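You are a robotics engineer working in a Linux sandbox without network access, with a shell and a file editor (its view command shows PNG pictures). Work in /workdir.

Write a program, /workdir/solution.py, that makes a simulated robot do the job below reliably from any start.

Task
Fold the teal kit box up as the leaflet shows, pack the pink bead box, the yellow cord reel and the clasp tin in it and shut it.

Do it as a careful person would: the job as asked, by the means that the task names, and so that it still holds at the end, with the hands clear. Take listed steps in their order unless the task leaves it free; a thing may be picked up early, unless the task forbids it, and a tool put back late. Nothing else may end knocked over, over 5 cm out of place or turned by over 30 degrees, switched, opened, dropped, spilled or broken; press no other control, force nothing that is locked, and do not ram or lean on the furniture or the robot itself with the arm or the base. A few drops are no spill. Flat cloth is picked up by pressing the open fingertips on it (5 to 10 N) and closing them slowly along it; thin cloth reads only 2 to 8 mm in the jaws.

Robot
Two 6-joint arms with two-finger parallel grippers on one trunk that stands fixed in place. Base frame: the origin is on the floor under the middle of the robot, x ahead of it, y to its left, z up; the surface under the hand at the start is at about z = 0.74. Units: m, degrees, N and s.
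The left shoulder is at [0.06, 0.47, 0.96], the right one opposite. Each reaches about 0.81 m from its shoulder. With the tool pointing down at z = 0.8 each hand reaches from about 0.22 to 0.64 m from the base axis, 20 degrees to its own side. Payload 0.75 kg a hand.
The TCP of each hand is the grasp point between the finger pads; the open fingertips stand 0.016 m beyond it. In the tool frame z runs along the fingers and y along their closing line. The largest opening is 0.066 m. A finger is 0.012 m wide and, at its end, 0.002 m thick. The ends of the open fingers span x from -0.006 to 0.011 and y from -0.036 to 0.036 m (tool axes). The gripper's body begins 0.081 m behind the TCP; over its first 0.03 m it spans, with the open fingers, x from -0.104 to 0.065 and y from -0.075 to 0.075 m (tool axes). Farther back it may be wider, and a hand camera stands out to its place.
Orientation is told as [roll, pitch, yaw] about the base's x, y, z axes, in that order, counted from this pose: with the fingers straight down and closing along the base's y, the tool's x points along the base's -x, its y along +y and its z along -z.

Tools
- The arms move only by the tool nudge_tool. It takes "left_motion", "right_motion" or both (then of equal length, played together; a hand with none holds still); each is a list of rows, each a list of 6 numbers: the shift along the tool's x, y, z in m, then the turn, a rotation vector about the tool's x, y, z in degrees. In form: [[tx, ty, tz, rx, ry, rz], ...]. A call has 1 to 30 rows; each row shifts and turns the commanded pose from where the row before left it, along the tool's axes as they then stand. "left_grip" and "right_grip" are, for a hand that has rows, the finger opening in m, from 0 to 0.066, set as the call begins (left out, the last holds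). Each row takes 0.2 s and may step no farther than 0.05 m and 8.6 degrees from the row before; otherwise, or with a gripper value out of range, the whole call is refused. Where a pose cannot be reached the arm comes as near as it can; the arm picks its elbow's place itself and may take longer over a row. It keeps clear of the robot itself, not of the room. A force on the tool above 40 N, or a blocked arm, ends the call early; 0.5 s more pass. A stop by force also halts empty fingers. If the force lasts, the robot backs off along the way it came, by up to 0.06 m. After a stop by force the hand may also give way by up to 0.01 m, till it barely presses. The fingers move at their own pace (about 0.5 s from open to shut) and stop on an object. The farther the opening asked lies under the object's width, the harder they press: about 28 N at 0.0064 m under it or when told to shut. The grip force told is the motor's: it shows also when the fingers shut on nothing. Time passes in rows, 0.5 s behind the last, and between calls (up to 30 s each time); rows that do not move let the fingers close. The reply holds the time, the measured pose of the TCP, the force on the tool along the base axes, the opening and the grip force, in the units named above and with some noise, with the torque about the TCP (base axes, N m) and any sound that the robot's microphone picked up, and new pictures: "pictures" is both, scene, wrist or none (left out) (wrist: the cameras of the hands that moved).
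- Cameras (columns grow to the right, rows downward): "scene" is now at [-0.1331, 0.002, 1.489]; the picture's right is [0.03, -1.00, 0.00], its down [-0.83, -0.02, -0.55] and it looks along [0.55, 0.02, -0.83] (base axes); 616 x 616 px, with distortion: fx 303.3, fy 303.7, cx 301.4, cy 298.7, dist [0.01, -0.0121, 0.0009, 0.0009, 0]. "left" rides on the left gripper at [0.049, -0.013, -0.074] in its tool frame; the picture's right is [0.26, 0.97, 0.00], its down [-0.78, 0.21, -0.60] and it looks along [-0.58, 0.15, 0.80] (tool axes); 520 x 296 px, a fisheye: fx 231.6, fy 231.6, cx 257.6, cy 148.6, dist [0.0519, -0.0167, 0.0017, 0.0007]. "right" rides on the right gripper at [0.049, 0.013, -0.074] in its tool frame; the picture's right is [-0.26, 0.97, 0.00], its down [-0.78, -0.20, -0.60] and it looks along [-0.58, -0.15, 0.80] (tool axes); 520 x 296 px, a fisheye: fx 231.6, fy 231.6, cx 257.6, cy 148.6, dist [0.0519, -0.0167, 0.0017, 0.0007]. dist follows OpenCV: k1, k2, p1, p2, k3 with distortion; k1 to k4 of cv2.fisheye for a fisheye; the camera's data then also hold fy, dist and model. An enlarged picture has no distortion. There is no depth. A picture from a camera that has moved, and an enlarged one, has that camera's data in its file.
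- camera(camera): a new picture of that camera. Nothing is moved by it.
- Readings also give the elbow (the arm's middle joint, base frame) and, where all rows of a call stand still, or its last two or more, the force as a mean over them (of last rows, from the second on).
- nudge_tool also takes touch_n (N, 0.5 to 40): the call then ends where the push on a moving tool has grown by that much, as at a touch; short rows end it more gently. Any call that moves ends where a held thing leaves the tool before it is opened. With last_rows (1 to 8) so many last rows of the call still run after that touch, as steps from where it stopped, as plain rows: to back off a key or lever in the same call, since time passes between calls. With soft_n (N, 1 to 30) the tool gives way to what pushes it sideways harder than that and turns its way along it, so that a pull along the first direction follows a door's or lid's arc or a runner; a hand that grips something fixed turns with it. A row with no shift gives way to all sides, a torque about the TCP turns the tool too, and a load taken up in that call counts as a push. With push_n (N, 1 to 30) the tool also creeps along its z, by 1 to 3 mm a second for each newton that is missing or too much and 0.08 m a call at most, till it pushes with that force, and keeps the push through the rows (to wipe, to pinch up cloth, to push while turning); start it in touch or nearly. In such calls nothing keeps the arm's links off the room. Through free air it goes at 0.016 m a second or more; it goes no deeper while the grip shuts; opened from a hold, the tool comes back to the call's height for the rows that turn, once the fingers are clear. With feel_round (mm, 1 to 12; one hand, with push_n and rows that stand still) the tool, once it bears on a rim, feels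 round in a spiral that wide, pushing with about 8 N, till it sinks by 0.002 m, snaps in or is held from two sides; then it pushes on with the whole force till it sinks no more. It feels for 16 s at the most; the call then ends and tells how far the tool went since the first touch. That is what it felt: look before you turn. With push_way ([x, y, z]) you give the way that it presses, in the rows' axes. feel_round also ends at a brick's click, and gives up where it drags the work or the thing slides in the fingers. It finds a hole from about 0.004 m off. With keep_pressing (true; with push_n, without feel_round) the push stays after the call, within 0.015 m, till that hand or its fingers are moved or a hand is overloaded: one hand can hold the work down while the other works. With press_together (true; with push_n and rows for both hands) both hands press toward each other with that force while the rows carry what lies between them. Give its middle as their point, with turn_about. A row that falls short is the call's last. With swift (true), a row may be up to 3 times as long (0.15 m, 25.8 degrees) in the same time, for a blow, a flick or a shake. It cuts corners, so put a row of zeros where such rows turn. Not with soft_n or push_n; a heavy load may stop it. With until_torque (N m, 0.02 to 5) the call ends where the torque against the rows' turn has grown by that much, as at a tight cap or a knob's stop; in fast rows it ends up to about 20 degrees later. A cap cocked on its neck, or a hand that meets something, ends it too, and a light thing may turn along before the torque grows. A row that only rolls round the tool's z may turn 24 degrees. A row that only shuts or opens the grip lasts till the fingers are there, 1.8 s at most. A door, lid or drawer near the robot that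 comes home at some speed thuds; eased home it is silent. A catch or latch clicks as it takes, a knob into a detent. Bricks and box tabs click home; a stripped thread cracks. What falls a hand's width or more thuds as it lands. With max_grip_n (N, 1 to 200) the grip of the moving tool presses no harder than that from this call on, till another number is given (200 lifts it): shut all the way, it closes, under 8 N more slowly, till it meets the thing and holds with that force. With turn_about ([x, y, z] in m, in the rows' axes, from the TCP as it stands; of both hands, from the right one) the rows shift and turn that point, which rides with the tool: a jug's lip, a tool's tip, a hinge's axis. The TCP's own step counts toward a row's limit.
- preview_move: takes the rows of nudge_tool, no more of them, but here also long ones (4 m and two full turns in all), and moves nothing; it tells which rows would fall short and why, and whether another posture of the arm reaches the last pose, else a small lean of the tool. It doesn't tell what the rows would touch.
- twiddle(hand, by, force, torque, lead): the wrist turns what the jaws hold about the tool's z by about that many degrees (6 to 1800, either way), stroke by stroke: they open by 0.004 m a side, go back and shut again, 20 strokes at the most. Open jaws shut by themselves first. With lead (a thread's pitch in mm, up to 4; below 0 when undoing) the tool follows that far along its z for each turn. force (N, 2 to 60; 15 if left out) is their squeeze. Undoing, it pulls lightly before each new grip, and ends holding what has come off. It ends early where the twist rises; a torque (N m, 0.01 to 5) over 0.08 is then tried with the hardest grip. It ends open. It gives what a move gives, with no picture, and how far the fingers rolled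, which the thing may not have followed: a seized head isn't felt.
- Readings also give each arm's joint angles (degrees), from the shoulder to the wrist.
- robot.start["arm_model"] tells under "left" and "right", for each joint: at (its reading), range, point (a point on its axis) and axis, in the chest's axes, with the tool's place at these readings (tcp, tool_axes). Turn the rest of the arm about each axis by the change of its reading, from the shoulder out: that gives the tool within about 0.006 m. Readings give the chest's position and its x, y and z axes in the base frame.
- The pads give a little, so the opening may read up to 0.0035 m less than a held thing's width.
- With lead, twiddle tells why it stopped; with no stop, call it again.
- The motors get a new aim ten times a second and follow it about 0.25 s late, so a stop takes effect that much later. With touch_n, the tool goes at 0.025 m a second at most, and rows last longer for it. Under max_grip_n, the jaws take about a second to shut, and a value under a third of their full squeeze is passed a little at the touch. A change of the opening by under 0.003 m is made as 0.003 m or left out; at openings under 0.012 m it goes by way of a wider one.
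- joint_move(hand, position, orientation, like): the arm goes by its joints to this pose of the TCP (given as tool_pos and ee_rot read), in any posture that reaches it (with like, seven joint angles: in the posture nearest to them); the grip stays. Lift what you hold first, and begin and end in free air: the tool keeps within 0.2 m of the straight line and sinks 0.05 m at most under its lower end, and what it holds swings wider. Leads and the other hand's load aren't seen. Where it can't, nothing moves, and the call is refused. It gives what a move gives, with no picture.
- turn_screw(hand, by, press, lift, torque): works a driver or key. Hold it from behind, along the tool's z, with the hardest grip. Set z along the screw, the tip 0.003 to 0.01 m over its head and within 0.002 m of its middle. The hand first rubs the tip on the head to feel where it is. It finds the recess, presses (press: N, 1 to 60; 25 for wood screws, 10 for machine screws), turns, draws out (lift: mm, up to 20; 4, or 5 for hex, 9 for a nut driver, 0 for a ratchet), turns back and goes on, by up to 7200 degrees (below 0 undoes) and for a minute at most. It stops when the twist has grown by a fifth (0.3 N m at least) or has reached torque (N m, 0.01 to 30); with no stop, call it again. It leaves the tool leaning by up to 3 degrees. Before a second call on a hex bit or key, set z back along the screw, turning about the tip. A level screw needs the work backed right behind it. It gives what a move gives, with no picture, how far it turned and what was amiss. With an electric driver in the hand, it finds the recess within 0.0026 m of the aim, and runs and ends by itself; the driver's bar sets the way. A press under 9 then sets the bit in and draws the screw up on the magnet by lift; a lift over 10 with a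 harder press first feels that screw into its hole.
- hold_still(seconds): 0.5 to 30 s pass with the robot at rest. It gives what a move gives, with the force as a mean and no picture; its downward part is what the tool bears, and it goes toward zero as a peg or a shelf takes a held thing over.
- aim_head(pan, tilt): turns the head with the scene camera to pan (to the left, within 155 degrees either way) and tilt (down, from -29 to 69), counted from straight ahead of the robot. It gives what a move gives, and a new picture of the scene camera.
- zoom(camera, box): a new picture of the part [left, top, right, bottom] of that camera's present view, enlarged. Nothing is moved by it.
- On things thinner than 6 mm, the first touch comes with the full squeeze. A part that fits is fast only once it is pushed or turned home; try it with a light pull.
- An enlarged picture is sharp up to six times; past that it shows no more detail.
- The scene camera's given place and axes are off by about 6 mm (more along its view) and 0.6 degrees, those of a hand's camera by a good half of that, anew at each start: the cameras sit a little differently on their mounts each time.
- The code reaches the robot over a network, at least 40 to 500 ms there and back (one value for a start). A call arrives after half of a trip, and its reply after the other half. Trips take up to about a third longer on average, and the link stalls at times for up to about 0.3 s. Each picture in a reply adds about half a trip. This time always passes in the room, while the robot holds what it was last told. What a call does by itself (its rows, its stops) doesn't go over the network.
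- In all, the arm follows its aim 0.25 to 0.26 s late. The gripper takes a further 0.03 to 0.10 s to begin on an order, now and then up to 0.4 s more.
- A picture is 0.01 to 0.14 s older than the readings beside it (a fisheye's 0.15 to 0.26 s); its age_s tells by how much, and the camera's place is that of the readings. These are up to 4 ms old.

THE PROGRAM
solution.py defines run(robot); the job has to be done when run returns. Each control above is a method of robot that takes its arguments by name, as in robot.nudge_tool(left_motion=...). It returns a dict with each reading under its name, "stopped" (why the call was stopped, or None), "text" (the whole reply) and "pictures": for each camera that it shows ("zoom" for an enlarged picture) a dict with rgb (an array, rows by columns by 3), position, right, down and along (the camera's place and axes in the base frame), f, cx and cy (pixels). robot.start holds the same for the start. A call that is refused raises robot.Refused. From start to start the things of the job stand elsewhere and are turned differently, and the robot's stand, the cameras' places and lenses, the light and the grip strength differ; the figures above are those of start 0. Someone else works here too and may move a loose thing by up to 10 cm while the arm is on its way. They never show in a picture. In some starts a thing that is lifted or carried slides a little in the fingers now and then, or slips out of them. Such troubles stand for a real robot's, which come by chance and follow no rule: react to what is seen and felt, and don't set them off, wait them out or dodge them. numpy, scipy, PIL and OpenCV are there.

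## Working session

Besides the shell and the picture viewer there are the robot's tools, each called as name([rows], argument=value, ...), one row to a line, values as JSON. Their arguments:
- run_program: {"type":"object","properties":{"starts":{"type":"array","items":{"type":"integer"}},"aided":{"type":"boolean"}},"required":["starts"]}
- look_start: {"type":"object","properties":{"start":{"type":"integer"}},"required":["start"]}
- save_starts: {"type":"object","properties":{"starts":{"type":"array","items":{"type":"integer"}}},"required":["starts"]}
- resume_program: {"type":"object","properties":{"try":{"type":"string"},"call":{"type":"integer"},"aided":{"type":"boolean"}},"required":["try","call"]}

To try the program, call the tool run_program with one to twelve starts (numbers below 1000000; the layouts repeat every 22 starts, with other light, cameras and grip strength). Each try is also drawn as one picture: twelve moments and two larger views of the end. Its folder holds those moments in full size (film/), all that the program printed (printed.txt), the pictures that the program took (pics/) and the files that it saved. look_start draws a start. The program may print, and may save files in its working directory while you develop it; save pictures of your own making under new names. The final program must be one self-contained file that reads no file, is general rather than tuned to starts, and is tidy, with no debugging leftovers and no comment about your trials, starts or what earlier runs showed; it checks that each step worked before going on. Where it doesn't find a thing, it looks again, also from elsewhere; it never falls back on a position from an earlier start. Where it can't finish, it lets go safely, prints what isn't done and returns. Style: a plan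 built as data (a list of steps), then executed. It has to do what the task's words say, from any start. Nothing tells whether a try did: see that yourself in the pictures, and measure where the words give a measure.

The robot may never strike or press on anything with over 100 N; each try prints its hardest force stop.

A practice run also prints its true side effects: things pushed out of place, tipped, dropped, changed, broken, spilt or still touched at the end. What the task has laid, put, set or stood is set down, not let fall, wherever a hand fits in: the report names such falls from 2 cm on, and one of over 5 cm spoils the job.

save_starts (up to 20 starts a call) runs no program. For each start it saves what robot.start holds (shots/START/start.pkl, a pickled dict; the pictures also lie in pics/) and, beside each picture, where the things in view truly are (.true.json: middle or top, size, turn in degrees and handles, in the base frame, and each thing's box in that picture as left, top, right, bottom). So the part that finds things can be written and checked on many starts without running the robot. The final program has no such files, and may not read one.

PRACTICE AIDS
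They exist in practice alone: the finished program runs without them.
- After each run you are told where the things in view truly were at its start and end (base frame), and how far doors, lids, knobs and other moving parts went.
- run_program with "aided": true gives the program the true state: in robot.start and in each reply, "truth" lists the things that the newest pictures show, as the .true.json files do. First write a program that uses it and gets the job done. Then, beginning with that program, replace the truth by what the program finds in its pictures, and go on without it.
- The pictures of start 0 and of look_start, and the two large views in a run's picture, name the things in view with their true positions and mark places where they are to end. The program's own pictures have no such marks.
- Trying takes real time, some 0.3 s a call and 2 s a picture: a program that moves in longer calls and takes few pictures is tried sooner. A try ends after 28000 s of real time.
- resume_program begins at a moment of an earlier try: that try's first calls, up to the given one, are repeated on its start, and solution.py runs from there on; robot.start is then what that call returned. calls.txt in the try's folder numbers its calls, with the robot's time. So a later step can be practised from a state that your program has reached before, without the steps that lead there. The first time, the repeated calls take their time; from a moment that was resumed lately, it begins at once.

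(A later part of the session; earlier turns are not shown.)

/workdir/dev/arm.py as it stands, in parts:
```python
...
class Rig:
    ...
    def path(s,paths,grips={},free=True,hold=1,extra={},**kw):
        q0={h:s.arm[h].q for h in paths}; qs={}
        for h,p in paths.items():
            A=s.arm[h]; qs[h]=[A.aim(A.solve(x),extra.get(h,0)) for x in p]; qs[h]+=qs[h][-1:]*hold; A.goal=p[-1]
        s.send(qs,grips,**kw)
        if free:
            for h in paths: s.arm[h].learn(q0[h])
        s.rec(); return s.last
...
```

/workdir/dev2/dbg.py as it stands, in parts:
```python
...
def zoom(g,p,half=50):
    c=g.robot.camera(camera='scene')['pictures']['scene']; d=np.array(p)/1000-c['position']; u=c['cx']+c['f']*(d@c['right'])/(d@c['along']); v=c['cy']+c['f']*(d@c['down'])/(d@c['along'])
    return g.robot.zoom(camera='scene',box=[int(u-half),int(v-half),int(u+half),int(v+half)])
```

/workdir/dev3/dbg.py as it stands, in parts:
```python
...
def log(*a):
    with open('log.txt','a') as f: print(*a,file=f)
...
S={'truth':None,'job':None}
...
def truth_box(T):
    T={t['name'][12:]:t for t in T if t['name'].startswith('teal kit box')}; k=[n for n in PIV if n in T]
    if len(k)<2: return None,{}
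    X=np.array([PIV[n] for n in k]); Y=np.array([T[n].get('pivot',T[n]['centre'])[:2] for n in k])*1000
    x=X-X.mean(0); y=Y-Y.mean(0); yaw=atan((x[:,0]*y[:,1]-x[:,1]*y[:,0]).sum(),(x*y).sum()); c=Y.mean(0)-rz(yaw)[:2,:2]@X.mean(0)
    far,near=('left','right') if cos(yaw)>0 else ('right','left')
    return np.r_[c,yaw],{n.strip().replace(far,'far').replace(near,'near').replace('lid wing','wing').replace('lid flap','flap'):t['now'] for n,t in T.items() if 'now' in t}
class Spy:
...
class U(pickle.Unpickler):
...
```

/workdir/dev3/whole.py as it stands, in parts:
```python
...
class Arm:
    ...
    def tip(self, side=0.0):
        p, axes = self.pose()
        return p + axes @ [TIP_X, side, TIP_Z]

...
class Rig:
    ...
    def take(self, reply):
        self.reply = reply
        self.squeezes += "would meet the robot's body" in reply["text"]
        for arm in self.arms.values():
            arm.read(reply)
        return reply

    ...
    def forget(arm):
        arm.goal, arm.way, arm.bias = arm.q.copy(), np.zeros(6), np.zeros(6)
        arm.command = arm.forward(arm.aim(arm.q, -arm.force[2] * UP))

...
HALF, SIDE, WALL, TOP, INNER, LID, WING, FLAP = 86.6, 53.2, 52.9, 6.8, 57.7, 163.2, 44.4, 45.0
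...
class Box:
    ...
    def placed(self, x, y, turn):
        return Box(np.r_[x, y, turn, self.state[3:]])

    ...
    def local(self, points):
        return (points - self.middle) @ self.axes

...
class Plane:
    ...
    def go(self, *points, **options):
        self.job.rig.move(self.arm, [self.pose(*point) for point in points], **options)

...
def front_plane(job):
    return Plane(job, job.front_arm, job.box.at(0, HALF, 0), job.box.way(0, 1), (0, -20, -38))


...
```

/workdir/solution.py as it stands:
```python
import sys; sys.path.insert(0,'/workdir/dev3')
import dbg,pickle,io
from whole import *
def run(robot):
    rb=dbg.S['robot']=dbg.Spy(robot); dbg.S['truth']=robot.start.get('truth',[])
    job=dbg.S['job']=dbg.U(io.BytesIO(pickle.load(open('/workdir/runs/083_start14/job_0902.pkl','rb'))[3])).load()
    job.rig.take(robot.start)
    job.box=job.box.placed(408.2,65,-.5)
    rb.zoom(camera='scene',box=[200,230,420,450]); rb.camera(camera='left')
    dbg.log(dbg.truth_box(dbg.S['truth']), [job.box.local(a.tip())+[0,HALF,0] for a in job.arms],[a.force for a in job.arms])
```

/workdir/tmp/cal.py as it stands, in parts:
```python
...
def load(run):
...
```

```bash
cd /workdir && cut -c1-700 runs/087_start14/log.txt; sed -i 's/^    dbg.log(dbg.truth_box.*/&\n    dbg.log(robot.start["text"][-300:])/' solution.py
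```

```text
(array([408.9,  61. ,  -1.3]), {'flap': 103.3, 'back wall': 90.2, 'far back ear': 89.7, 'lid': 59.2, 'wall top': 91.0, 'near back ear': 89.7, 'inner wall': 88.3, 'front wall': 89.5, 'far wing': 88.5, 'near wing': 89.7, 'far side': 89.3, 'near front ear': 89.6}) [array([  0.3, 145.9, 118.6]), array([ 3.8, 15.5, 57.7])] [array([-1.9,  5.8,  1.8]), array([-1.6, -3.7,  2. ])]
```

resume_program(try="083_start14", call=934, aided=true)

```text
start 14: the program ran to its end; ended at 1382 s after 2 calls; force stops 0; side effects: kb box back is still touched; kb box flap is still touched; picture: runs/088_start14/film.png
truly, at the start (base frame, m): teal kit box middle [0.46, 0.003, 0.741], turned -176.0 degrees; pink bead box middle [0.471, 0.276, 0.75], turned 37.0 degrees; teal kit box inside top [0.46, 0.001, 0.743], turned -176.0 degrees; yellow cord reel middle [0.478, 0.402, 0.75], turned -57.0 degrees; clasp tin middle [0.425, -0.452, 0.749], turned -38.0 degrees; teal kit box right back ear middle [0.354, -0.117, 0.741], turned to 0.0 degrees (shut 90.0, open 0.0); teal kit box inner wall middle [0.449, 0.175, 0.741], turned to -0.0 degrees (shut 90.0, open 0.0); teal kit box right side middle [0.347, -0.005, 0.741], turned to -0.0 degrees (shut 90.0, open 0.0); teal kit box wall top middle [0.451, 0.145, 0.741], turned to -0.0 degrees (shut 90.0, open 0.0); teal kit box back wall middle [0.467, -0.111, 0.741], turned to -0.0 degrees (shut 90.0, open 0.0); teal kit box front wall middle [0.453, 0.116, 0.741], turned to -0.0 degrees (shut 90.0, open 0.0); teal kit box right lid wing middle [0.372, -0.228, 0.741], turned to 0.0 degrees (shut 90.0, open 0.0); teal kit box left front ear middle [0.566, 0.122, 0.741], turned to -0.0 degrees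 (shut 90.0, open 0.0); teal kit box right front ear middle [0.34, 0.108, 0.741], turned to -0.0 degrees (shut 90.0, open 0.0); teal kit box lid middle [0.474, -0.218, 0.741], turned to 0.0 degrees (shut 90.0, open 0.0); teal kit box left back ear middle [0.58, -0.103, 0.741], turned to 0.0 degrees (shut 90.0, open 0.0)
truly, at the end (base frame, m): teal kit box middle [0.409, 0.059, 0.741], turned 179.0 degrees; teal kit box lid flap middle [0.411, 0.142, 0.804], turned to 64.9 degrees (shut 90.0, open 0.0); teal kit box back wall middle [0.407, -0.03, 0.768], turned to 86.8 degrees (shut 90.0, open 0.0); teal kit box wall top middle [0.411, 0.142, 0.794], turned to 91.0 degrees (shut 90.0, open 0.0); teal kit box front wall middle [0.411, 0.145, 0.768], turned to 89.5 degrees (shut 90.0, open 0.0); teal kit box inner wall middle [0.411, 0.138, 0.768], turned to 88.3 degrees (shut 90.0, open 0.0); teal kit box lid middle [0.408, 0.049, 0.808], turned to 83.4 degrees (shut 90.0, open 0.0); teal kit box right back ear middle [0.349, -0.024, 0.768], turned to 89.4 degrees (shut 90.0, open 0.0); teal kit box right front ear middle [0.353, 0.143, 0.768], turned to 89.6 degrees (shut 90.0, open 0.0); teal kit box right lid wing middle [0.326, 0.058, 0.789], turned to 88.8 degrees (shut 90.0, open 0.0); teal kit box right side middle [0.322, 0.061, 0.768], turned to 89.3 degrees (shut 90.0, open 0.0); leaflet middle [0.756, -0.059, 0.873], turned -93.0 degrees
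truly, parts that move: teal kit box right back ear turns from 90 (shut) to 0 (open) degrees: 0 at the start, 0 to 89.7 on the way, 89.4 at the end; teal kit box inner wall turns from 90 (shut) to 0 (open) degrees: -0 at the start, -0 to 88.3 on the way, 88.3 at the end; teal kit box right side turns from 90 (shut) to 0 (open) degrees: -0 at the start, -0 to 89.3 on the way, 89.3 at the end; teal kit box wall top turns from 90 (shut) to 0 (open) degrees: -0 at the start, -0 to 91 on the way, 91 at the end; teal kit box back wall turns from 90 (shut) to 0 (open) degrees: -0 at the start, -0 to 90.2 on the way, 86.8 at the end; teal kit box front wall turns from 90 (shut) to 0 (open) degrees: -0 at the start, -0 to 89.5 on the way, 89.5 at the end; teal kit box right lid wing turns from 90 (shut) to 0 (open) degrees: 0 at the start, 0 to 89.7 on the way, 88.8 at the end; teal kit box left front ear turns from 90 (shut) to 0 (open) degrees: -0 at the start, -0 to -0 on the way, -0 at the end
```

```bash
cd /workdir && cut -c1-700 runs/088_start14/log.txt | head -1; dev/v 2 640 087_start14:pics/*zoom.png 088_start14:pics/*zoom.png
```

```text
(array([408.9,  58.7,  -1.4]), {'flap': 64.9, 'back wall': 86.8, 'wall top': 91.0, 'front wall': 89.5, 'inner wall': 88.3, 'lid': 83.4, 'near back ear': 89.4, 'near wing': 88.8, 'near side': 89.3, 'near front ear': 89.6}) [array([  1.1, 155.5,  80.4]), array([ 0.7, 17.1, 48.3])] [array([1.6, 5.6, 3. ]), array([-2. , -6.4,  3. ])]
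2
```

View /workdir/tmp/a.png

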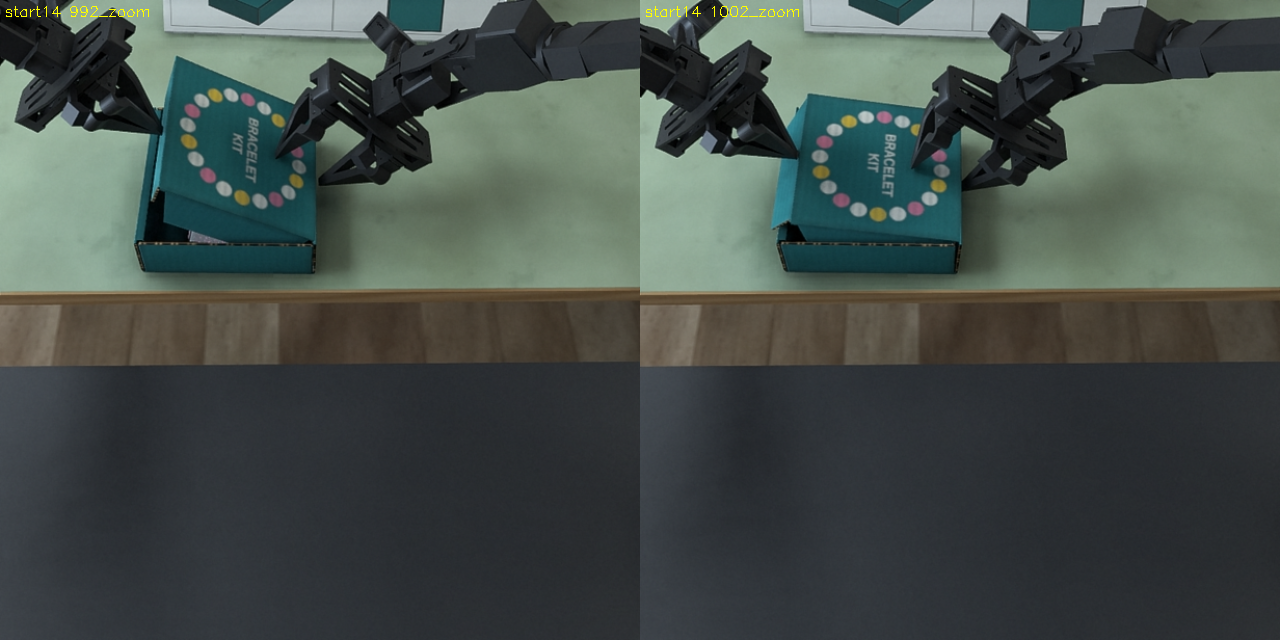

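```bash
cd /workdir && cat dev3/p3_sight.py dev3/p4_eyes.py; sed -n '41,200p' dev3/p2_card.py
```

```text
CELL = 2.0
GROUND = np.stack(np.meshgrid(np.arange(100, 900, CELL), np.arange(-760, 760, CELL), [0.0], indexing="ij"), -1)[:, :, 0]
ITEMS = {"pink bead box": (70.0, 48.0, 20.0), "yellow cord reel": (50.0, 50.0, 19.0), "clasp tin": (46.0, 46.0, 18.0)}


class View:
    """A picture and the pose of its camera."""

    def __init__(self, picture):
        self.rgb = cv2.GaussianBlur(np.asarray(picture["rgb"], np.float32), (0, 0), 0.6)
        axes = np.column_stack([picture[key] for key in ("right", "down", "along")])
        self.pose = 1000 * np.array(picture["position"]), Rotation.from_matrix(axes).as_matrix()
        self.focal = np.array([picture["f"], picture.get("fy", picture["f"])])
        self.centre = np.array([picture["cx"], picture["cy"]])
        self.fisheye = picture["dist"] if picture.get("model") == "fisheye" else None
        self.teal = np.maximum(self.rgb[..., 1] - 1.15 * self.rgb[..., 0], -5)

    def pixels(self, points, pose=None):
        eye, axes = pose or self.pose
        seen = (points - eye) @ axes
        if self.fisheye is None:
            return self.centre + self.focal * seen[..., :2] / np.maximum(seen[..., 2:], 1)
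        off = np.maximum(np.hypot(seen[..., 0], seen[..., 1]), 1e-6)
        angle = np.minimum(np.arctan2(off, seen[..., 2]), 1.5)
        angle = angle * np.polyval(np.r_[self.fisheye[::-1], 1], angle**2)
        return self.centre + self.focal * seen[..., :2] * (angle / off)[..., None]

    def holds(self, pixels):
        return ((pixels > 3) & (pixels < np.array(self.teal.shape[::-1]) - 4)).all(-1)

    @staticmethod
    def sample(image, pixels):
        return cv2.remap(image, np.float32(pixels), None, cv2.INTER_LINEAR, borderMode=cv2.BORDER_REPLICATE)

    def drops(self, pixels, normals, reach):
        """How steeply the teal fades at steps of half a pixel along each normal."""
        steps = np.arange(-reach - 1, reach + 1.1, 0.5)
        profile = self.sample(self.teal, pixels[:, None] + steps[:, None] * normals[:, None])
        return steps[2:-2], (profile[:, :-4] - profile[:, 4:]) / (np.maximum(profile[:, :-4], 0) + 12)

    def edges(self, pixels, normals, reach):
        """The nearest place along each normal where teal ends, and whether there is one."""
        steps, drop = self.drops(pixels, normals, reach)
        rows = np.arange(len(pixels))
        best = np.argmax(np.minimum(drop, 0.45) * (1 - 0.4 * abs(steps) / reach), 1)
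        near = np.clip(best[:, None] + np.arange(-5, 6), 0, len(steps) - 1)
        profile = self.sample(self.teal, pixels[:, None] + steps[near][..., None] * normals[:, None])
        fall = np.maximum(-np.diff(profile), 0) ** 3 + 1e-9
        offset = (fall * (steps[near][:, 1:] - 0.25)).sum(1) / fall.sum(1)
        return pixels + offset[:, None] * normals, (drop[rows, best] > 0.28) & (profile.max(1) > 14)

    def from_above(self, height):
        """The picture laid on the ground grid, as masks of what it shows there."""
        pixels = self.pixels(GROUND + (TABLE + height) * UP)
        red, green, blue = np.moveaxis(self.sample(self.rgb, pixels) * self.holds(pixels)[..., None], -1, 0) + 1
        tint, warmth, teal = np.sqrt(red * blue) / green, red / blue, (red < 0.64 * np.minimum(green, blue * 1.1)) & (green > 20)
        greenish = (abs(tint - 0.86) < 0.07) & (abs(warmth - 1.03) < 0.2) & (green > 70)
        if greenish.sum() < 200:
            return dict.fromkeys(("teal", "table", "yellow", "other", "pink"), np.zeros_like(teal))
        tint, warmth = tint / np.median(tint[greenish]), warmth / np.median(warmth[greenish])
        light = green / np.median(green[greenish])
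        lit = light > 0.38
        yellow = lit & (warmth > 1.5) & (tint < 1)
        return {"teal": teal, "table": (light > 0.2) & (abs(tint - 1) < 0.07) & (abs(warmth - 1) < 0.3), "yellow": yellow,
                "other": lit & (tint > 1.075) | yellow, "pink": lit & (tint > 1.25)}


def align(views, setting, start, spread, reaches, panels=None):
    """Tunes the numbers from which `setting` makes a box and the views' poses, till its edges lie on theirs.

    Returns the numbers and the share of each view's expected edges that fit."""
    numbers, blank = np.array(start, float), Box.blank
    for reach in reaches:
        box, poses = setting(numbers)
        matches, expected = [], []
        for view, pose in zip(views, poses):
            chosen, normals = box.borders(view, pose, panels)
            expected.append(max(len(chosen), 1))
            found, good = view.edges(box.pixels(view, pose, chosen), normals, reach) if len(chosen) else (normals, [])
            matches.append((chosen[good], normals[good], found[good]))

        def misses(values):
            moved, places = setting(values)
            points = moved.carry(blank.owner, blank.points)
            return np.concatenate([((view.pixels(points[chosen], place) - found) * normals).sum(1)
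                                   for view, place, (chosen, normals, found) in zip(views, places, matches)])

        miss = misses(numbers)
        slopes = np.column_stack([(misses(numbers + step) - miss) / 0.02 for step in 0.02 * np.eye(len(numbers))])
        change = np.zeros(len(numbers))
        for scale in np.geomspace(reach, max(0.2 * reach, 0.7), 5):
            weights = 0.2 / (1 + ((miss + slopes @ change) / scale) ** 2) ** 2
            firmness = slopes.T @ (slopes * weights[:, None]) + np.diag(1 / spread**2)
            change = -np.linalg.solve(firmness, slopes.T @ (weights * miss) + (numbers - start) / spread**2)
        numbers += change
    fits = np.split(abs(miss + slopes @ change) < 1.3, np.cumsum([len(match[0]) for match in matches])[:-1])
    return numbers, np.array([fit.sum() for fit in fits]) / expected


def agreement(box, views, panels):
    """How well these panels' edges lie on edges in the views."""
    total = 0.0
    for view in views:
        chosen, normals = box.borders(view, view.pose, panels)
        if len(chosen):
            total += (np.clip(view.drops(box.pixels(view, view.pose, chosen), normals, 2)[1].max(1), 0, 0.5) - 0.12).sum()
    return total


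def shadow(box, eye):
    """The cells of the ground grid that the box covers, seen from `eye`."""
    mask = np.zeros(GROUND.shape[:2], np.uint8)
    for outline in box.outlines():
        spots = eye + (outline - eye) * (TABLE - eye[2]) / (outline[:, 2:] - eye[2])
        cv2.fillPoly(mask, [np.int32(np.round((spots - GROUND[0, 0])[:, 1::-1] / CELL))], 1)
    return mask


def largest(mask):
    _, labels, stats, _ = cv2.connectedComponentsWithStats(np.uint8(mask))
    return labels == 1 + np.argmax(np.r_[stats[1:, cv2.CC_STAT_AREA], 0])


def shown(box, view, panel):
    """The share of a panel's cut edges that a view shows where they should be."""
    chosen, normals = box.borders(view, view.pose, [NAMES.index(panel)])
    cut = Box.blank.cut[chosen]
    return view.edges(box.pixels(view, view.pose, chosen[cut]), normals[cut], 4)[1].mean() if cut.any() else 0.0


def locate(boxes, view):
    """Of boxes that differ in turn and folding, the one that covers the teal in the view best, in that place."""
    ground = view.from_above(0)
    votes = np.float32(ground["teal"]) - ground["table"] - 0.5 * ground["other"]
    best = 0.0, None
    for box in boxes:
        mask = shadow(box.placed(450, 0, box.turn), view.pose[0])
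        score = fftconvolve(votes, mask[::-1, ::-1], "same")
        peak = np.unravel_index(np.argmax(score), score.shape)
        if score[peak] > max(best[0], 0.35 * mask.sum()):
            best = score[peak], box.placed(*(GROUND[peak][:2] - CELL - [50, 0]), box.turn)
    if not best[0]:
        raise Trouble("the box is not in view")
    return best[1]


def footprint(name, turn, margin):
    """The cells that a thing covers, with a margin round it, about its middle."""
    length, width, _ = ITEMS[name]
    x, y, _ = np.moveaxis((GROUND[:61, :61] - GROUND[30, 30]) @ rz(turn), -1, 0)
    return (np.hypot(x, y) if length == width else np.maximum(abs(x) - (length - width) / 2, abs(y))) < width / 2 + margin


def share(mask, shape):
    """For every cell: how much of the shape, laid about that cell, the mask fills."""
    return cv2.filter2D(np.float32(mask), -1, np.float32(shape) / shape.sum(), borderType=cv2.BORDER_CONSTANT)


def find_items(view):
    """The middle and the turn of each thing to pack whose top the view shows, with free ground round it."""
    tops, ground, found, eye = view.from_above(19.5), view.from_above(0), {}, view.pose[0]
    steep = np.linalg.norm((GROUND - eye)[..., :2], axis=2) < 1.5 * (eye[2] - TABLE)
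    free = tops["table"] | tops["teal"] | ground["table"] | ground["teal"]
    solid = cv2.morphologyEx(np.uint8(tops["other"]), cv2.MORPH_CLOSE, np.ones((4, 4))) > 0
    yellow, pink = (share(tops[colour], footprint("clasp tin", 0, 0)) for colour in ("yellow", "pink"))
    for name, coloured, best in (("yellow cord reel", yellow > 0.35, 1.4),
                                 ("pink bead box", (pink > 0.08) & (yellow < 0.1), 1.45),
                                 ("clasp tin", (pink < 0.04) & (yellow < 0.1), 1.72)):
        taken = False
        for turn in range(0, 180, 4 if ITEMS[name][0] > ITEMS[name][1] else 180):
            rim = footprint(name, turn, 7) & ~footprint(name, turn, 1)
            score = (share(solid, footprint(name, turn, -1)) + share(free, rim)) * (coloured & steep)
            if score.max() > best:
                best, peak = score.max(), np.unravel_index(np.argmax(score), score.shape)
                found[name] = GROUND[peak] + TABLE * UP, float(turn)
                taken = share(score == best, footprint(name, turn, 5)) > 1e-4
        solid, free = solid > taken, free | taken
    return found


def table_bounds(view):
    """The table's near edge straight ahead, the leaflet's foot beyond it, and the foot's two ends."""
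    ground = view.from_above(0)
    free = largest(cv2.morphologyEx(np.uint8(ground["table"] | ground["teal"]), cv2.MORPH_CLOSE, np.ones((3, 3))))
    x, y = GROUND[:, 0, 0], GROUND[0, :, 1]
    near = np.percentile(x[free[:, abs(y) < 220].argmax(0)], 75)
    leaflet = largest(ground["other"] & ((x > near + 200) & (x < near + 440))[:, None] & (abs(y) < 420))
    if not leaflet.any():
        return near, x[-1], (0, 0)
    foot = np.percentile(x[leaflet.argmax(0)][leaflet.any(0)], 20)
    return near, foot, y[leaflet[x < foot + 30].any(0)][[0, -1]]
FINGER_CORNERS = np.array([[7.7, -34.0, 16.9], [7.7, 34.0, 16.9]])


def corrected(pose, change):
    return pose[0] + pose[1] @ change[:3], pose[1] @ turn_of(change[3:])


class Eyes:
    """The cameras and their calibration."""

    def __init__(self, rig):
        self.rig, self.robot = rig, rig.robot
        self.wide = View(self.robot.aim_head(pan=0, tilt=54)["pictures"]["scene"])
        self.head = np.zeros(6)
        self.lenses = {arm: View(self.robot.start["pictures"][arm.name]) for arm in rig.arms.values()}
        self.mounts = {arm: ((lens.pose[0] - arm.told[0]) @ arm.told[1], arm.told[1].T @ lens.pose[1])
                       for arm, lens in self.lenses.items()}

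    def hand_camera(self, arm, q, way, cal):
        place, axes = arm.pose(q - way * cal[18:], cal)
        return corrected((place + axes @ self.mounts[arm][0], axes @ self.mounts[arm][1]), cal[6:12])

    def scene(self, points, margin=8):
        """An enlarged picture from the head that takes in these points."""
        pixels, size = self.wide.pixels(np.array(points)), len(self.wide.teal)
        half = min(np.ptp(pixels, axis=0).max() / 2 + margin, size / 2)
        middle = np.clip((pixels.min(0) + pixels.max(0)) / 2, half, size - half)
        frame = [int(v) for v in np.r_[middle - half, middle + half]]
        view = View(self.robot.zoom(camera="scene", box=frame)["pictures"]["zoom"])
        view.pose = corrected(view.pose, self.head)
        return view

    def table(self):
        return self.scene([[x, y, TABLE] for x in (260, 760) for y in (-600, 600)], 0)

    def wrist(self, arm):
        view = View(self.robot.camera(camera=arm.name)["pictures"][arm.name])
        view.pose = self.hand_camera(arm, arm.q, arm.way, arm.cal)
        return view

    def mount_error(self, arm, views):
        """How far a hand's camera sits from its given place, told by where its views show the open fingertips."""
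        lens, mount, corners = self.lenses[arm], self.mounts[arm], []
        fingers = np.sort([view.rgb[..., 1] for view in views], 0)[-2]
        window = np.stack(np.meshgrid(*[np.arange(-34, 34, 0.25)] * 2), -1)
        for corner in FINGER_CORNERS:
            middle, beyond = lens.pixels(np.array([corner, corner + [1, -0.4 * np.sign(corner[1]), 0.4]]), mount)
            patch = View.sample(fingers, middle + window)
            dark = window[largest(patch < np.percentile(patch, [5, 70]).mean())]
            corners.append(middle + dark[np.argmax(dark @ (beyond - middle))])
        fit = least_squares(lambda shift: (lens.pixels(FINGER_CORNERS, corrected(mount, np.r_[shift, 0, 0, 0])) - corners).ravel(),
                            np.zeros(3))
        if abs(fit.fun).max() > 3:
            raise Trouble(f"the {arm.name} camera does not show its fingertips")
        return fit.x

    def calibrate(self, box, scene, shots):
        """Finds the errors of the arms and cameras from pictures (arm, joints, their last way, view) of the flat blank."""
        arms = list(self.rig.arms.values())

        def setting(numbers):
            cals = dict(zip(arms, numbers[9:].reshape(2, -1)))
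            poses = [self.hand_camera(arm, q, way, cals[arm]) for arm, q, way, _ in shots]
            return box.placed(*numbers[:3]), [corrected(scene.pose, numbers[3:9])] + poses

        per_arm = np.repeat([1.0, 2.5, 0.2, 0.3, 4.0, 0.4, 0.15, 0.3], 3)
        spread = np.r_[20, 20, 2, 6, 6, 10, 0.6, 0.6, 0.6, per_arm, per_arm]
        start = np.r_[box.state[:3], np.zeros(len(spread) - 3)]
        for arm, cal in zip(arms, start[9:].reshape(2, -1)):
            cal[6:9] = self.mount_error(arm, [shot[-1] for shot in shots if shot[0] is arm])
        numbers, fits = align([scene] + [shot[-1] for shot in shots], setting, start, spread, (40, 25, 14, 7, 4, 2.5, 2.5))
        self.head = numbers[3:9]
        for arm, cal in zip(arms, numbers[9:].reshape(2, -1)):
            arm.cal = cal
        return box.placed(*numbers[:3]), fits

    def find_box(self, box, view, doubt, foldings=({},)):
        """Searches a view for the box, turned by up to `doubt` degrees, then measures its place in a closer one."""
        rough = locate([box.folded(angles).placed(0, 0, box.turn + turn)
                        for turn in range(-doubt, doubt + 1, 8) for angles in foldings], view)
        view = self.scene(np.vstack(rough.outlines()))
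        numbers = align([view], lambda place: (rough.placed(*place), [view.pose]), rough.state[:3],
                        np.array([20, 20, 5.0]), (20, 10, 5, 3))[0]
        return rough.placed(*numbers), view

    def track(self, box, moved, arm=None):
        """Measures the box anew. `moved` gives, for the panels that were worked on, the range their angle may be in."""
        views = [self.scene(np.vstack(box.outlines()), 12)] + ([self.wrist(arm)] if arm else [])
        poses = [view.pose for view in views]
        worked = [index for panel in moved for index in carried(panel)]
        still = [index for index in range(len(NAMES)) if index not in worked]
        place = align(views, lambda place: (box.placed(*place), poses), box.state[:3], np.array([15, 15, 3.0]),
                      (24, 12, 5), still)[0]
        box = box.placed(*place)
        if moved:
            trials = itertools.product(*(np.arange(low, high + 1, 3.0) for low, high in moved.values()))
            box = max((box.folded(dict(zip(moved, angles))) for angles in trials),
                      key=lambda trial: agreement(trial, views, worked))

        def setting(numbers):
            return (box.placed(*numbers[:3]).folded(dict(zip(moved, numbers[9:]))),
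                    poses[:1] + [corrected(pose, numbers[3:9]) for pose in poses[1:]])

        start = np.r_[place, np.zeros(6), [box[panel] for panel in moved]]
        spread = np.r_[5, 5, 2, 0.6, 0.6, 0.6, 0.15, 0.15, 0.15, [4.0] * len(moved)]
        numbers, fits = align(views, setting, start, spread, (11, 6, 3, 2))
        if fits.max() < 0.2:
            raise Trouble("the box is not where it was")
        return setting(numbers)[0]


class Blank:
    """The die-cut shape: which panel lies at a point of the flat blank, and points along its cut edges and creases."""
    CORNER, CELL = np.array([-150.0, -360.0]), 0.25

    def __init__(self):
        self.chart = np.full((2300, 1200), -1, np.int16)
        outlines = [(index, index, np.array(panel[3])) for index, panel in enumerate(PANELS.values())]
        outlines += [(0, -1, np.array(slot)) for slot in SLOTS]
        for _, label, outline in outlines:
            cv2.fillPoly(self.chart, [np.int32((outline - self.CORNER) / self.CELL)], label)
        rows = []
        for index, _, outline in outlines:
            for a, b in zip(outline, np.roll(outline, -1, 0)):
                along, count = unit(b - a), int(np.linalg.norm(b - a) / 3.5)
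                across = 0.6 * np.array([along[1], -along[0]])
                for point in a + np.outer((np.arange(count) + 0.5) / max(count, 1), b - a):
                    beside = sorted(self.panel_at(np.array([point + across, point - across])))
                    if beside[0] < beside[1] == index:
                        cut = beside[0] < 0
                        rows += [[index, cut, *point, z, *along, 0] for z in (0, THICK)[:1 + cut]]
        rows = np.array(rows)
        self.owner, self.cut, self.points, self.along = rows[:, 0].astype(int), rows[:, 1] > 0, rows[:, 2:5], rows[:, 5:]

    def panel_at(self, points):
        cell = np.clip((points[:, :2] - self.CORNER) / self.CELL, 0, [1199, 2299]).astype(int)
        return self.chart[cell[:, 1], cell[:, 0]]


class Box:
    """The box as it stands: x, y and turn of its floor, then the angle of every crease."""
    blank = Blank()

    def __init__(self, state):
        self.state = np.array(state, float)
        self.middle, self.turn = np.r_[self.state[:2], TABLE], self.state[2]
        self.axes = rz(self.turn) * [np.copysign(1, cos(self.turn)), 1, 1]
        turns, shifts = [self.axes], [self.middle]
        for name in NAMES[1:]:
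            parent, crease, outward, _ = PANELS[name]
            index, pivot = NAMES.index(parent), np.array([*crease, THICK / 2])
            fold = rx(outward[1] * self[name]) if outward[1] else ry(-outward[0] * self[name])
            shifts.append(shifts[index] + turns[index] @ (pivot - fold @ pivot))
            turns.append(turns[index] @ fold)
        self.turns, self.shifts = np.array(turns), np.array(shifts)

    def __getitem__(self, name):
        return self.state[2 + NAMES.index(name)]

    def folded(self, angles):
        state = self.state.copy()
        for name, angle in angles.items():
            state[2 + NAMES.index(name)] = angle
        return Box(state)

    def placed(self, x, y, turn):
        return Box(np.r_[x, y, turn, self.state[3:]])

    def at(self, x, y, z):
        return self.middle + self.axes @ [x, y, z]

    def way(self, x, y, z=0.0):
        return self.axes @ unit([x, y, z])

    def local(self, points):
        return (points - self.middle) @ self.axes

    def carry(self, owner, points):
        """Where points of the flat blank now are."""
        return np.einsum("nij,nj->ni", self.turns[owner], points) + self.shifts[owner]

    def outlines(self):
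        return [np.insert(np.array(panel[3]), 2, THICK / 2, 1) @ turn.T + shift
                for panel, turn, shift in zip(PANELS.values(), self.turns, self.shifts)]

    def cast(self, eye, rays):
        """For each ray: how far it goes to the card, and whether it meets a teal face there."""
        reach, teal = np.full(len(rays), np.inf), np.zeros(len(rays), bool)
        for index, (turn, shift) in enumerate(zip(self.turns, self.shifts)):
            origin, way = (eye - shift) @ turn, rays @ turn
            rate = np.where(abs(way[:, 2]) < 1e-3, 1e-3, way[:, 2])
            depths = np.sort([-origin[2] / rate, (THICK - origin[2]) / rate], 0)
            entry, leave = (self.blank.panel_at(origin + way * depth[:, None]) for depth in depths)
            depth = np.where(entry == index, depths[0], depths.mean(0))
            hit = ((entry == index) | (leave == index)) & (depth > 0) & (depth < reach)
            reach[hit], teal[hit] = depth[hit], entry[hit] >= 0
        return reach, teal

    def borders(self, view, pose, panels=None):
        """The points of edges where a view should show teal end, and the way out of the teal in its pixels."""
        blank = self.blank
        chosen = np.arange(len(blank.owner)) if panels is None else np.flatnonzero(np.isin(blank.owner, panels))
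        points = self.carry(blank.owner[chosen], blank.points[chosen])
        shown = view.holds(view.pixels(points, pose))
        chosen, points = chosen[shown], points[shown]
        rays = points - pose[0]
        depth = np.linalg.norm(rays, axis=1)
        across = np.cross(rays, self.carry(blank.owner[chosen], blank.points[chosen] + blank.along[chosen]) - points)
        steep = np.linalg.norm(across, axis=1) / depth
        across *= (1.1 / view.focal[0] / np.maximum(steep, 1e-3))[:, None]
        reach, teal = (a.reshape(2, -1) for a in self.cast(pose[0], np.r_[rays + across, rays - across] / np.r_[depth, depth][:, None]))
        good = (teal[0] != teal[1]) & (reach.min(0) > depth - 8) & (steep > 0.3)
        out = view.pixels(points + across * np.where(teal[0], -1, 1)[:, None], pose) - view.pixels(points, pose)
        along = view.pixels(self.carry(blank.owner[chosen], blank.points[chosen] + blank.along[chosen]), pose)
        normal = (along - view.pixels(points, pose)) @ [[0, 1], [-1, 0]]
        normal *= (np.sign((normal * out).sum(1)) / np.maximum(np.linalg.norm(normal, axis=1), 1e-6))[:, None]
        return chosen[good], normal[good]

    def pixels(self, view, pose, chosen):
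        return view.pixels(self.carry(self.blank.owner[chosen], self.blank.points[chosen]), pose)
```

```bash
cd /workdir && sed -n '953,976p' runs/083_start13/calls.txt | tr '\n' ';'; cat > solution.py <<'E'
import sys; sys.path.insert(0,'/workdir/dev3')
import dbg,pickle,io
from whole import *
def run(robot):
    rb=dbg.S['robot']=dbg.Spy(robot); dbg.S['truth']=robot.start.get('truth',[])
    job=dbg.S['job']=dbg.U(io.BytesIO(pickle.load(open('/workdir/runs/083_start13/job_0951.pkl','rb'))[3])).load()
    job.rig.take(robot.start)
    job.box=job.box.placed(398.8,61.1,.3)
    rb.zoom(camera='scene',box=[200,230,420,450]); rb.camera(camera='left')
    dbg.log(dbg.truth_box(dbg.S['truth']), [job.box.local(a.tip())-[0,HALF,0] for a in job.arms],[a.force for a in job.arms])
E
```

```text
953 1327.9 s zoom;954 1331.0 s joint_move;955 1333.5 s nudge_tool;956 1334.5 s nudge_tool;957 1335.5 s nudge_tool;958 1336.7 s nudge_tool;959 1337.8 s nudge_tool;960 1337.9 s zoom;961 1339.9 s joint_move;962 1342.2 s nudge_tool;963 1343.4 s nudge_tool;964 1348.0 s nudge_tool;965 1351.7 s nudge_tool;966 1352.9 s nudge_tool;967 1353.9 s nudge_tool;968 1354.9 s nudge_tool;969 1356.0 s nudge_tool;970 1357.0 s nudge_tool;971 1358.0 s nudge_tool;972 1359.0 s nudge_tool;973 1361.1 s nudge_tool;974 1361.2 s zoom;975 1363.2 s nudge_tool;976 1366.0 s nudge_tool;
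```

resume_program(try="083_start13", call=965, aided=true)

```text
start 13: the program ran to its end; ended at 1352 s after 2 calls; force stops 0; side effects: kb box roll is still touched; kb box lid is still touched; picture: runs/089_start13/film.png
truly, at the start (base frame, m): teal kit box middle [0.414, 0.115, 0.741], turned 174.0 degrees; pink bead box middle [0.323, 0.427, 0.75], turned -92.0 degrees; teal kit box inside top [0.414, 0.114, 0.743], turned 174.0 degrees; yellow cord reel middle [0.602, 0.328, 0.75], turned -23.0 degrees; clasp tin middle [0.599, -0.318, 0.749], turned -133.0 degrees; teal kit box right front ear middle [0.314, 0.239, 0.741], turned to -0.0 degrees (shut 90.0, open 0.0); teal kit box wall top middle [0.429, 0.258, 0.741], turned to -0.0 degrees (shut 90.0, open 0.0); teal kit box inner wall middle [0.433, 0.287, 0.741], turned to -0.0 degrees (shut 90.0, open 0.0); teal kit box front wall middle [0.426, 0.228, 0.741], turned to -0.0 degrees (shut 90.0, open 0.0); teal kit box right side middle [0.301, 0.128, 0.741], turned to -0.0 degrees (shut 90.0, open 0.0); teal kit box right lid wing middle [0.288, -0.097, 0.741], turned to 0.0 degrees (shut 90.0, open 0.0); teal kit box left front ear middle [0.538, 0.215, 0.741], turned to -0.0 degrees (shut 90.0, open 0.0); teal kit box right back ear middle [0.289, 0.016, 0.741], turned to 0.0 degrees (shut 90.0, open 0.0); teal kit box lid middle [0.39, -0.105, 0.741], turned to 0.0 degrees (shut 90.0, open 0.0); teal kit box back wall middle [0.402, 0.003, 0.741], turned to -0.0 degrees (shut 90.0, open 0.0); teal kit box left side middle [0.526, 0.103, 0.741], turned to -0.0 degrees (shut 90.0, open 0.0)
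truly, at the end (base frame, m): teal kit box middle [0.394, 0.065, 0.741], turned -180.0 degrees; pink bead box middle [0.365, 0.078, 0.753], turned 180.0 degrees; teal kit box inside top [0.394, 0.063, 0.743], turned -180.0 degrees; yellow cord reel middle [0.436, 0.072, 0.753], turned -13.0 degrees; clasp tin middle [0.363, 0.019, 0.752], turned -73.0 degrees; teal kit box wall top middle [0.394, 0.148, 0.794], turned to 93.8 degrees (shut 90.0, open 0.0); teal kit box front wall middle [0.394, 0.152, 0.768], turned to 89.5 degrees (shut 90.0, open 0.0); teal kit box inner wall middle [0.394, 0.145, 0.768], turned to 85.4 degrees (shut 90.0, open 0.0); teal kit box back wall middle [0.395, -0.021, 0.768], turned to 90.5 degrees (shut 90.0, open 0.0); teal kit box lid middle [0.394, 0.032, 0.856], turned to 40.4 degrees (shut 90.0, open 0.0); teal kit box left back ear middle [0.452, -0.018, 0.768], turned to 90.0 degrees (shut 90.0, open 0.0); teal kit box right back ear middle [0.338, -0.019, 0.768], turned to 90.0 degrees (shut 90.0, open 0.0); teal kit box left lid wing middle [0.477, 0.05, 0.845], turned to 88.2 degrees (shut 90.0, open 0.0); teal kit box lid flap middle [0.394, 0.106, 0.911], turned to 66.9 degrees (shut 90.0, open 0.0); teal kit box right lid wing middle [0.312, 0.049, 0.845], turned to 89.1 degrees (shut 90.0, open 0.0); teal kit box left side middle [0.481, 0.065, 0.768], turned to 89.7 degrees (shut 90.0, open 0.0)
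truly, parts that move: teal kit box right front ear turns from 90 (shut) to 0 (open) degrees: -0 at the start, -0 to -0 on the way, -0 at the end; teal kit box wall top turns from 90 (shut) to 0 (open) degrees: -0 at the start, -0 to 93.8 on the way, 93.8 at the end; teal kit box inner wall turns from 90 (shut) to 0 (open) degrees: -0 at the start, -0 to 95 on the way, 85.4 at the end; teal kit box front wall turns from 90 (shut) to 0 (open) degrees: -0 at the start, -0 to 89.5 on the way, 89.5 at the end; teal kit box right side turns from 90 (shut) to 0 (open) degrees: -0 at the start, -0 to 90 on the way, 90 at the end; teal kit box right lid wing turns from 90 (shut) to 0 (open) degrees: 0 at the start, 0 to 89.1 on the way, 89.1 at the end; teal kit box left front ear turns from 90 (shut) to 0 (open) degrees: -0 at the start, -0 to -0 on the way, -0 at the end; teal kit box right back ear turns from 90 (shut) to 0 (open) degrees: 0 at the start, 0 to 90 on the way, 90 at the end
```

```bash
cd /workdir && cut -c1-500 runs/089_start13/log.txt; cat > solution.py <<'E'
import sys; sys.path.insert(0,'/workdir/dev3')
import dbg,pickle,io
from whole import *
def run(robot):
    rb=dbg.S['robot']=dbg.Spy(robot); dbg.S['truth']=robot.start.get('truth',[])
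    job=dbg.S['job']=dbg.U(io.BytesIO(pickle.load(open('/workdir/runs/083_start13/job_0951.pkl','rb'))[3])).load()
    job.rig.take(robot.start)
    job.box=job.box.placed(399.8,61,.5)
    def show():
        rb.zoom(camera='scene',box=[200,230,420,450])
        T=dbg.truth_box(dbg.S['truth']); dbg.log(T[0],{k:T[1].get(k) for k in('back wall','lid','wall top')}, [job.box.local(a.tip())-[0,HALF,0] for a in job.arms],[a.force for a in job.arms])
    show()
    job.rig.forget(job.front_arm); h=front_plane(job)
    for p in ((-4,60),(4,66),(20,68),(48,70)):
        h.go((*p,-45),step=12); show()
E
```

```text
(array([394.4,  64.9,   0.2]), {'wall top': 93.8, 'front wall': 89.5, 'inner wall': 85.4, 'back wall': 90.5, 'lid': 40.3, 'far back ear': 90.0, 'near back ear': 90.0, 'far wing': 88.2, 'flap': 66.9, 'near wing': 89.1, 'far side': 89.7}) [array([ 1.2, -5.2, 55.3]), array([   2.6, -158.2,   71.3])] [array([ 1.3, -3.1, 14.7]), array([-0.5, -0.8,  3.8])]
```

resume_program(try="083_start13", call=972, aided=true)

```text
start 13: the program ran to its end; ended at 1365 s after 9 calls; force stops 0; side effects: kb box roll is still touched; kb box lid is still touched; picture: runs/090_start13/film.png
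truly, at the start (base frame, m): teal kit box middle [0.414, 0.115, 0.741], turned 174.0 degrees; pink bead box middle [0.323, 0.427, 0.75], turned -92.0 degrees; teal kit box inside top [0.414, 0.114, 0.743], turned 174.0 degrees; yellow cord reel middle [0.602, 0.328, 0.75], turned -23.0 degrees; clasp tin middle [0.599, -0.318, 0.749], turned -133.0 degrees; teal kit box right front ear middle [0.314, 0.239, 0.741], turned to -0.0 degrees (shut 90.0, open 0.0); teal kit box wall top middle [0.429, 0.258, 0.741], turned to -0.0 degrees (shut 90.0, open 0.0); teal kit box inner wall middle [0.433, 0.287, 0.741], turned to -0.0 degrees (shut 90.0, open 0.0); teal kit box front wall middle [0.426, 0.228, 0.741], turned to -0.0 degrees (shut 90.0, open 0.0); teal kit box right side middle [0.301, 0.128, 0.741], turned to -0.0 degrees (shut 90.0, open 0.0); teal kit box right lid wing middle [0.288, -0.097, 0.741], turned to 0.0 degrees (shut 90.0, open 0.0); teal kit box left front ear middle [0.538, 0.215, 0.741], turned to -0.0 degrees (shut 90.0, open 0.0); teal kit box right back ear middle [0.289, 0.016, 0.741], turned to 0.0 degrees (shut 90.0, open 0.0); teal kit box lid middle [0.39, -0.105, 0.741], turned to 0.0 degrees (shut 90.0, open 0.0); teal kit box back wall middle [0.402, 0.003, 0.741], turned to -0.0 degrees (shut 90.0, open 0.0); teal kit box left side middle [0.526, 0.103, 0.741], turned to -0.0 degrees (shut 90.0, open 0.0)
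truly, at the end (base frame, m): teal kit box middle [0.395, 0.122, 0.747], turned -179.0 degrees; pink bead box middle [0.365, 0.133, 0.759], turned -180.0 degrees; teal kit box inside top [0.395, 0.12, 0.748], turned -179.0 degrees; yellow cord reel middle [0.436, 0.128, 0.759], turned -13.0 degrees; clasp tin middle [0.363, 0.075, 0.755], turned -72.0 degrees; teal kit box wall top middle [0.394, 0.201, 0.805], turned to 94.5 degrees (shut 90.0, open 0.0); teal kit box front wall middle [0.394, 0.206, 0.779], turned to 89.5 degrees (shut 90.0, open 0.0); teal kit box inner wall middle [0.394, 0.199, 0.779], turned to 84.7 degrees (shut 90.0, open 0.0); teal kit box back wall middle [0.396, 0.025, 0.766], turned to 71.4 degrees (shut 90.0, open 0.0); teal kit box lid middle [0.396, 0.035, 0.87], turned to 36.7 degrees (shut 90.0, open 0.0); teal kit box left back ear middle [0.453, 0.037, 0.768], turned to 88.5 degrees (shut 90.0, open 0.0); teal kit box right back ear middle [0.339, 0.035, 0.768], turned to 88.5 degrees (shut 90.0, open 0.0); teal kit box left lid wing middle [0.478, 0.057, 0.868], turned to 88.2 degrees (shut 90.0, open 0.0); teal kit box right lid wing middle [0.313, 0.055, 0.868], turned to 89.1 degrees (shut 90.0, open 0.0); teal kit box left side middle [0.481, 0.121, 0.774], turned to 89.8 degrees (shut 90.0, open 0.0); teal kit box right side middle [0.308, 0.119, 0.774], turned to 90.0 degrees (shut 90.0, open 0.0)
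truly, parts that move: teal kit box right front ear turns from 90 (shut) to 0 (open) degrees: -0 at the start, -0 to -0 on the way, -0 at the end; teal kit box wall top turns from 90 (shut) to 0 (open) degrees: -0 at the start, -0 to 94.5 on the way, 94.5 at the end; teal kit box inner wall turns from 90 (shut) to 0 (open) degrees: -0 at the start, -0 to 85.4 on the way, 84.7 at the end; teal kit box front wall turns from 90 (shut) to 0 (open) degrees: -0 at the start, -0 to 89.5 on the way, 89.5 at the end; teal kit box right side turns from 90 (shut) to 0 (open) degrees: -0 at the start, -0 to 90 on the way, 90 at the end; teal kit box right lid wing turns from 90 (shut) to 0 (open) degrees: 0 at the start, 0 to 89.1 on the way, 89.1 at the end; teal kit box left front ear turns from 90 (shut) to 0 (open) degrees: -0 at the start, -0 to -0 on the way, -0 at the end; teal kit box right back ear turns from 90 (shut) to 0 (open) degrees: 0 at the start, 0 to 90 on the way, 88.5 at the end
```

```bash
cd /workdir && cut -c1-300 runs/090_start13/log.txt; dev/v 3 520 "090_start13:pics/*zoom.png"
```

```text
[394.4  65.4   0.4] {'back wall': 90.5, 'lid': 57.1, 'wall top': 94.5} [array([ 0.5, -4.9, 55.2]), array([  -0.5, -153.3,   58.3])] [array([ 0. , -2.2, 15.6]), array([-3.8, -5.1,  2. ])]
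[394.4  67.2   0.2] {'back wall': 90.5, 'lid': 57.2, 'wall top': 94.5} [array([ 0.9, -3.8, 57. ]), array([  -0.4, -152.2,   58.8])] [array([ 0.9, -0.9, -2.6]), array([-1.9, -3.2,  3.1])]
[394.6  75.4   0.4] {'back wall': 90.0, 'lid': 54.6, 'wall top': 94.5} [array([ 1. ,  2.7, 61. ]), array([  -0.4, -151.4,   58.7])] [array([ 3.3, -2.5, -4.6]), array([-1.3, -2.9,  3.6])]
[394.9  92.3   0.6] {'back wall': 86.1, 'lid': 46.8, 'wall top': 94.5} [array([ 1.4, 18.9, 64.3]), array([  -0.3, -151. ,   58.9])] [array([ 2.7, -2. , -3.6]), array([-2.5, -2.1,  2.2])]
[394.8 121.4   0.8] {'back wall': 71.4, 'lid': 36.7, 'wall top': 94.5} [array([ 1.4, 47.7, 65.6]), array([  -0.2, -150.5,   59.1])] [array([ 2.3, -1.5, -1.9]), array([-1.4, -2.3,  0.4])]
5
```

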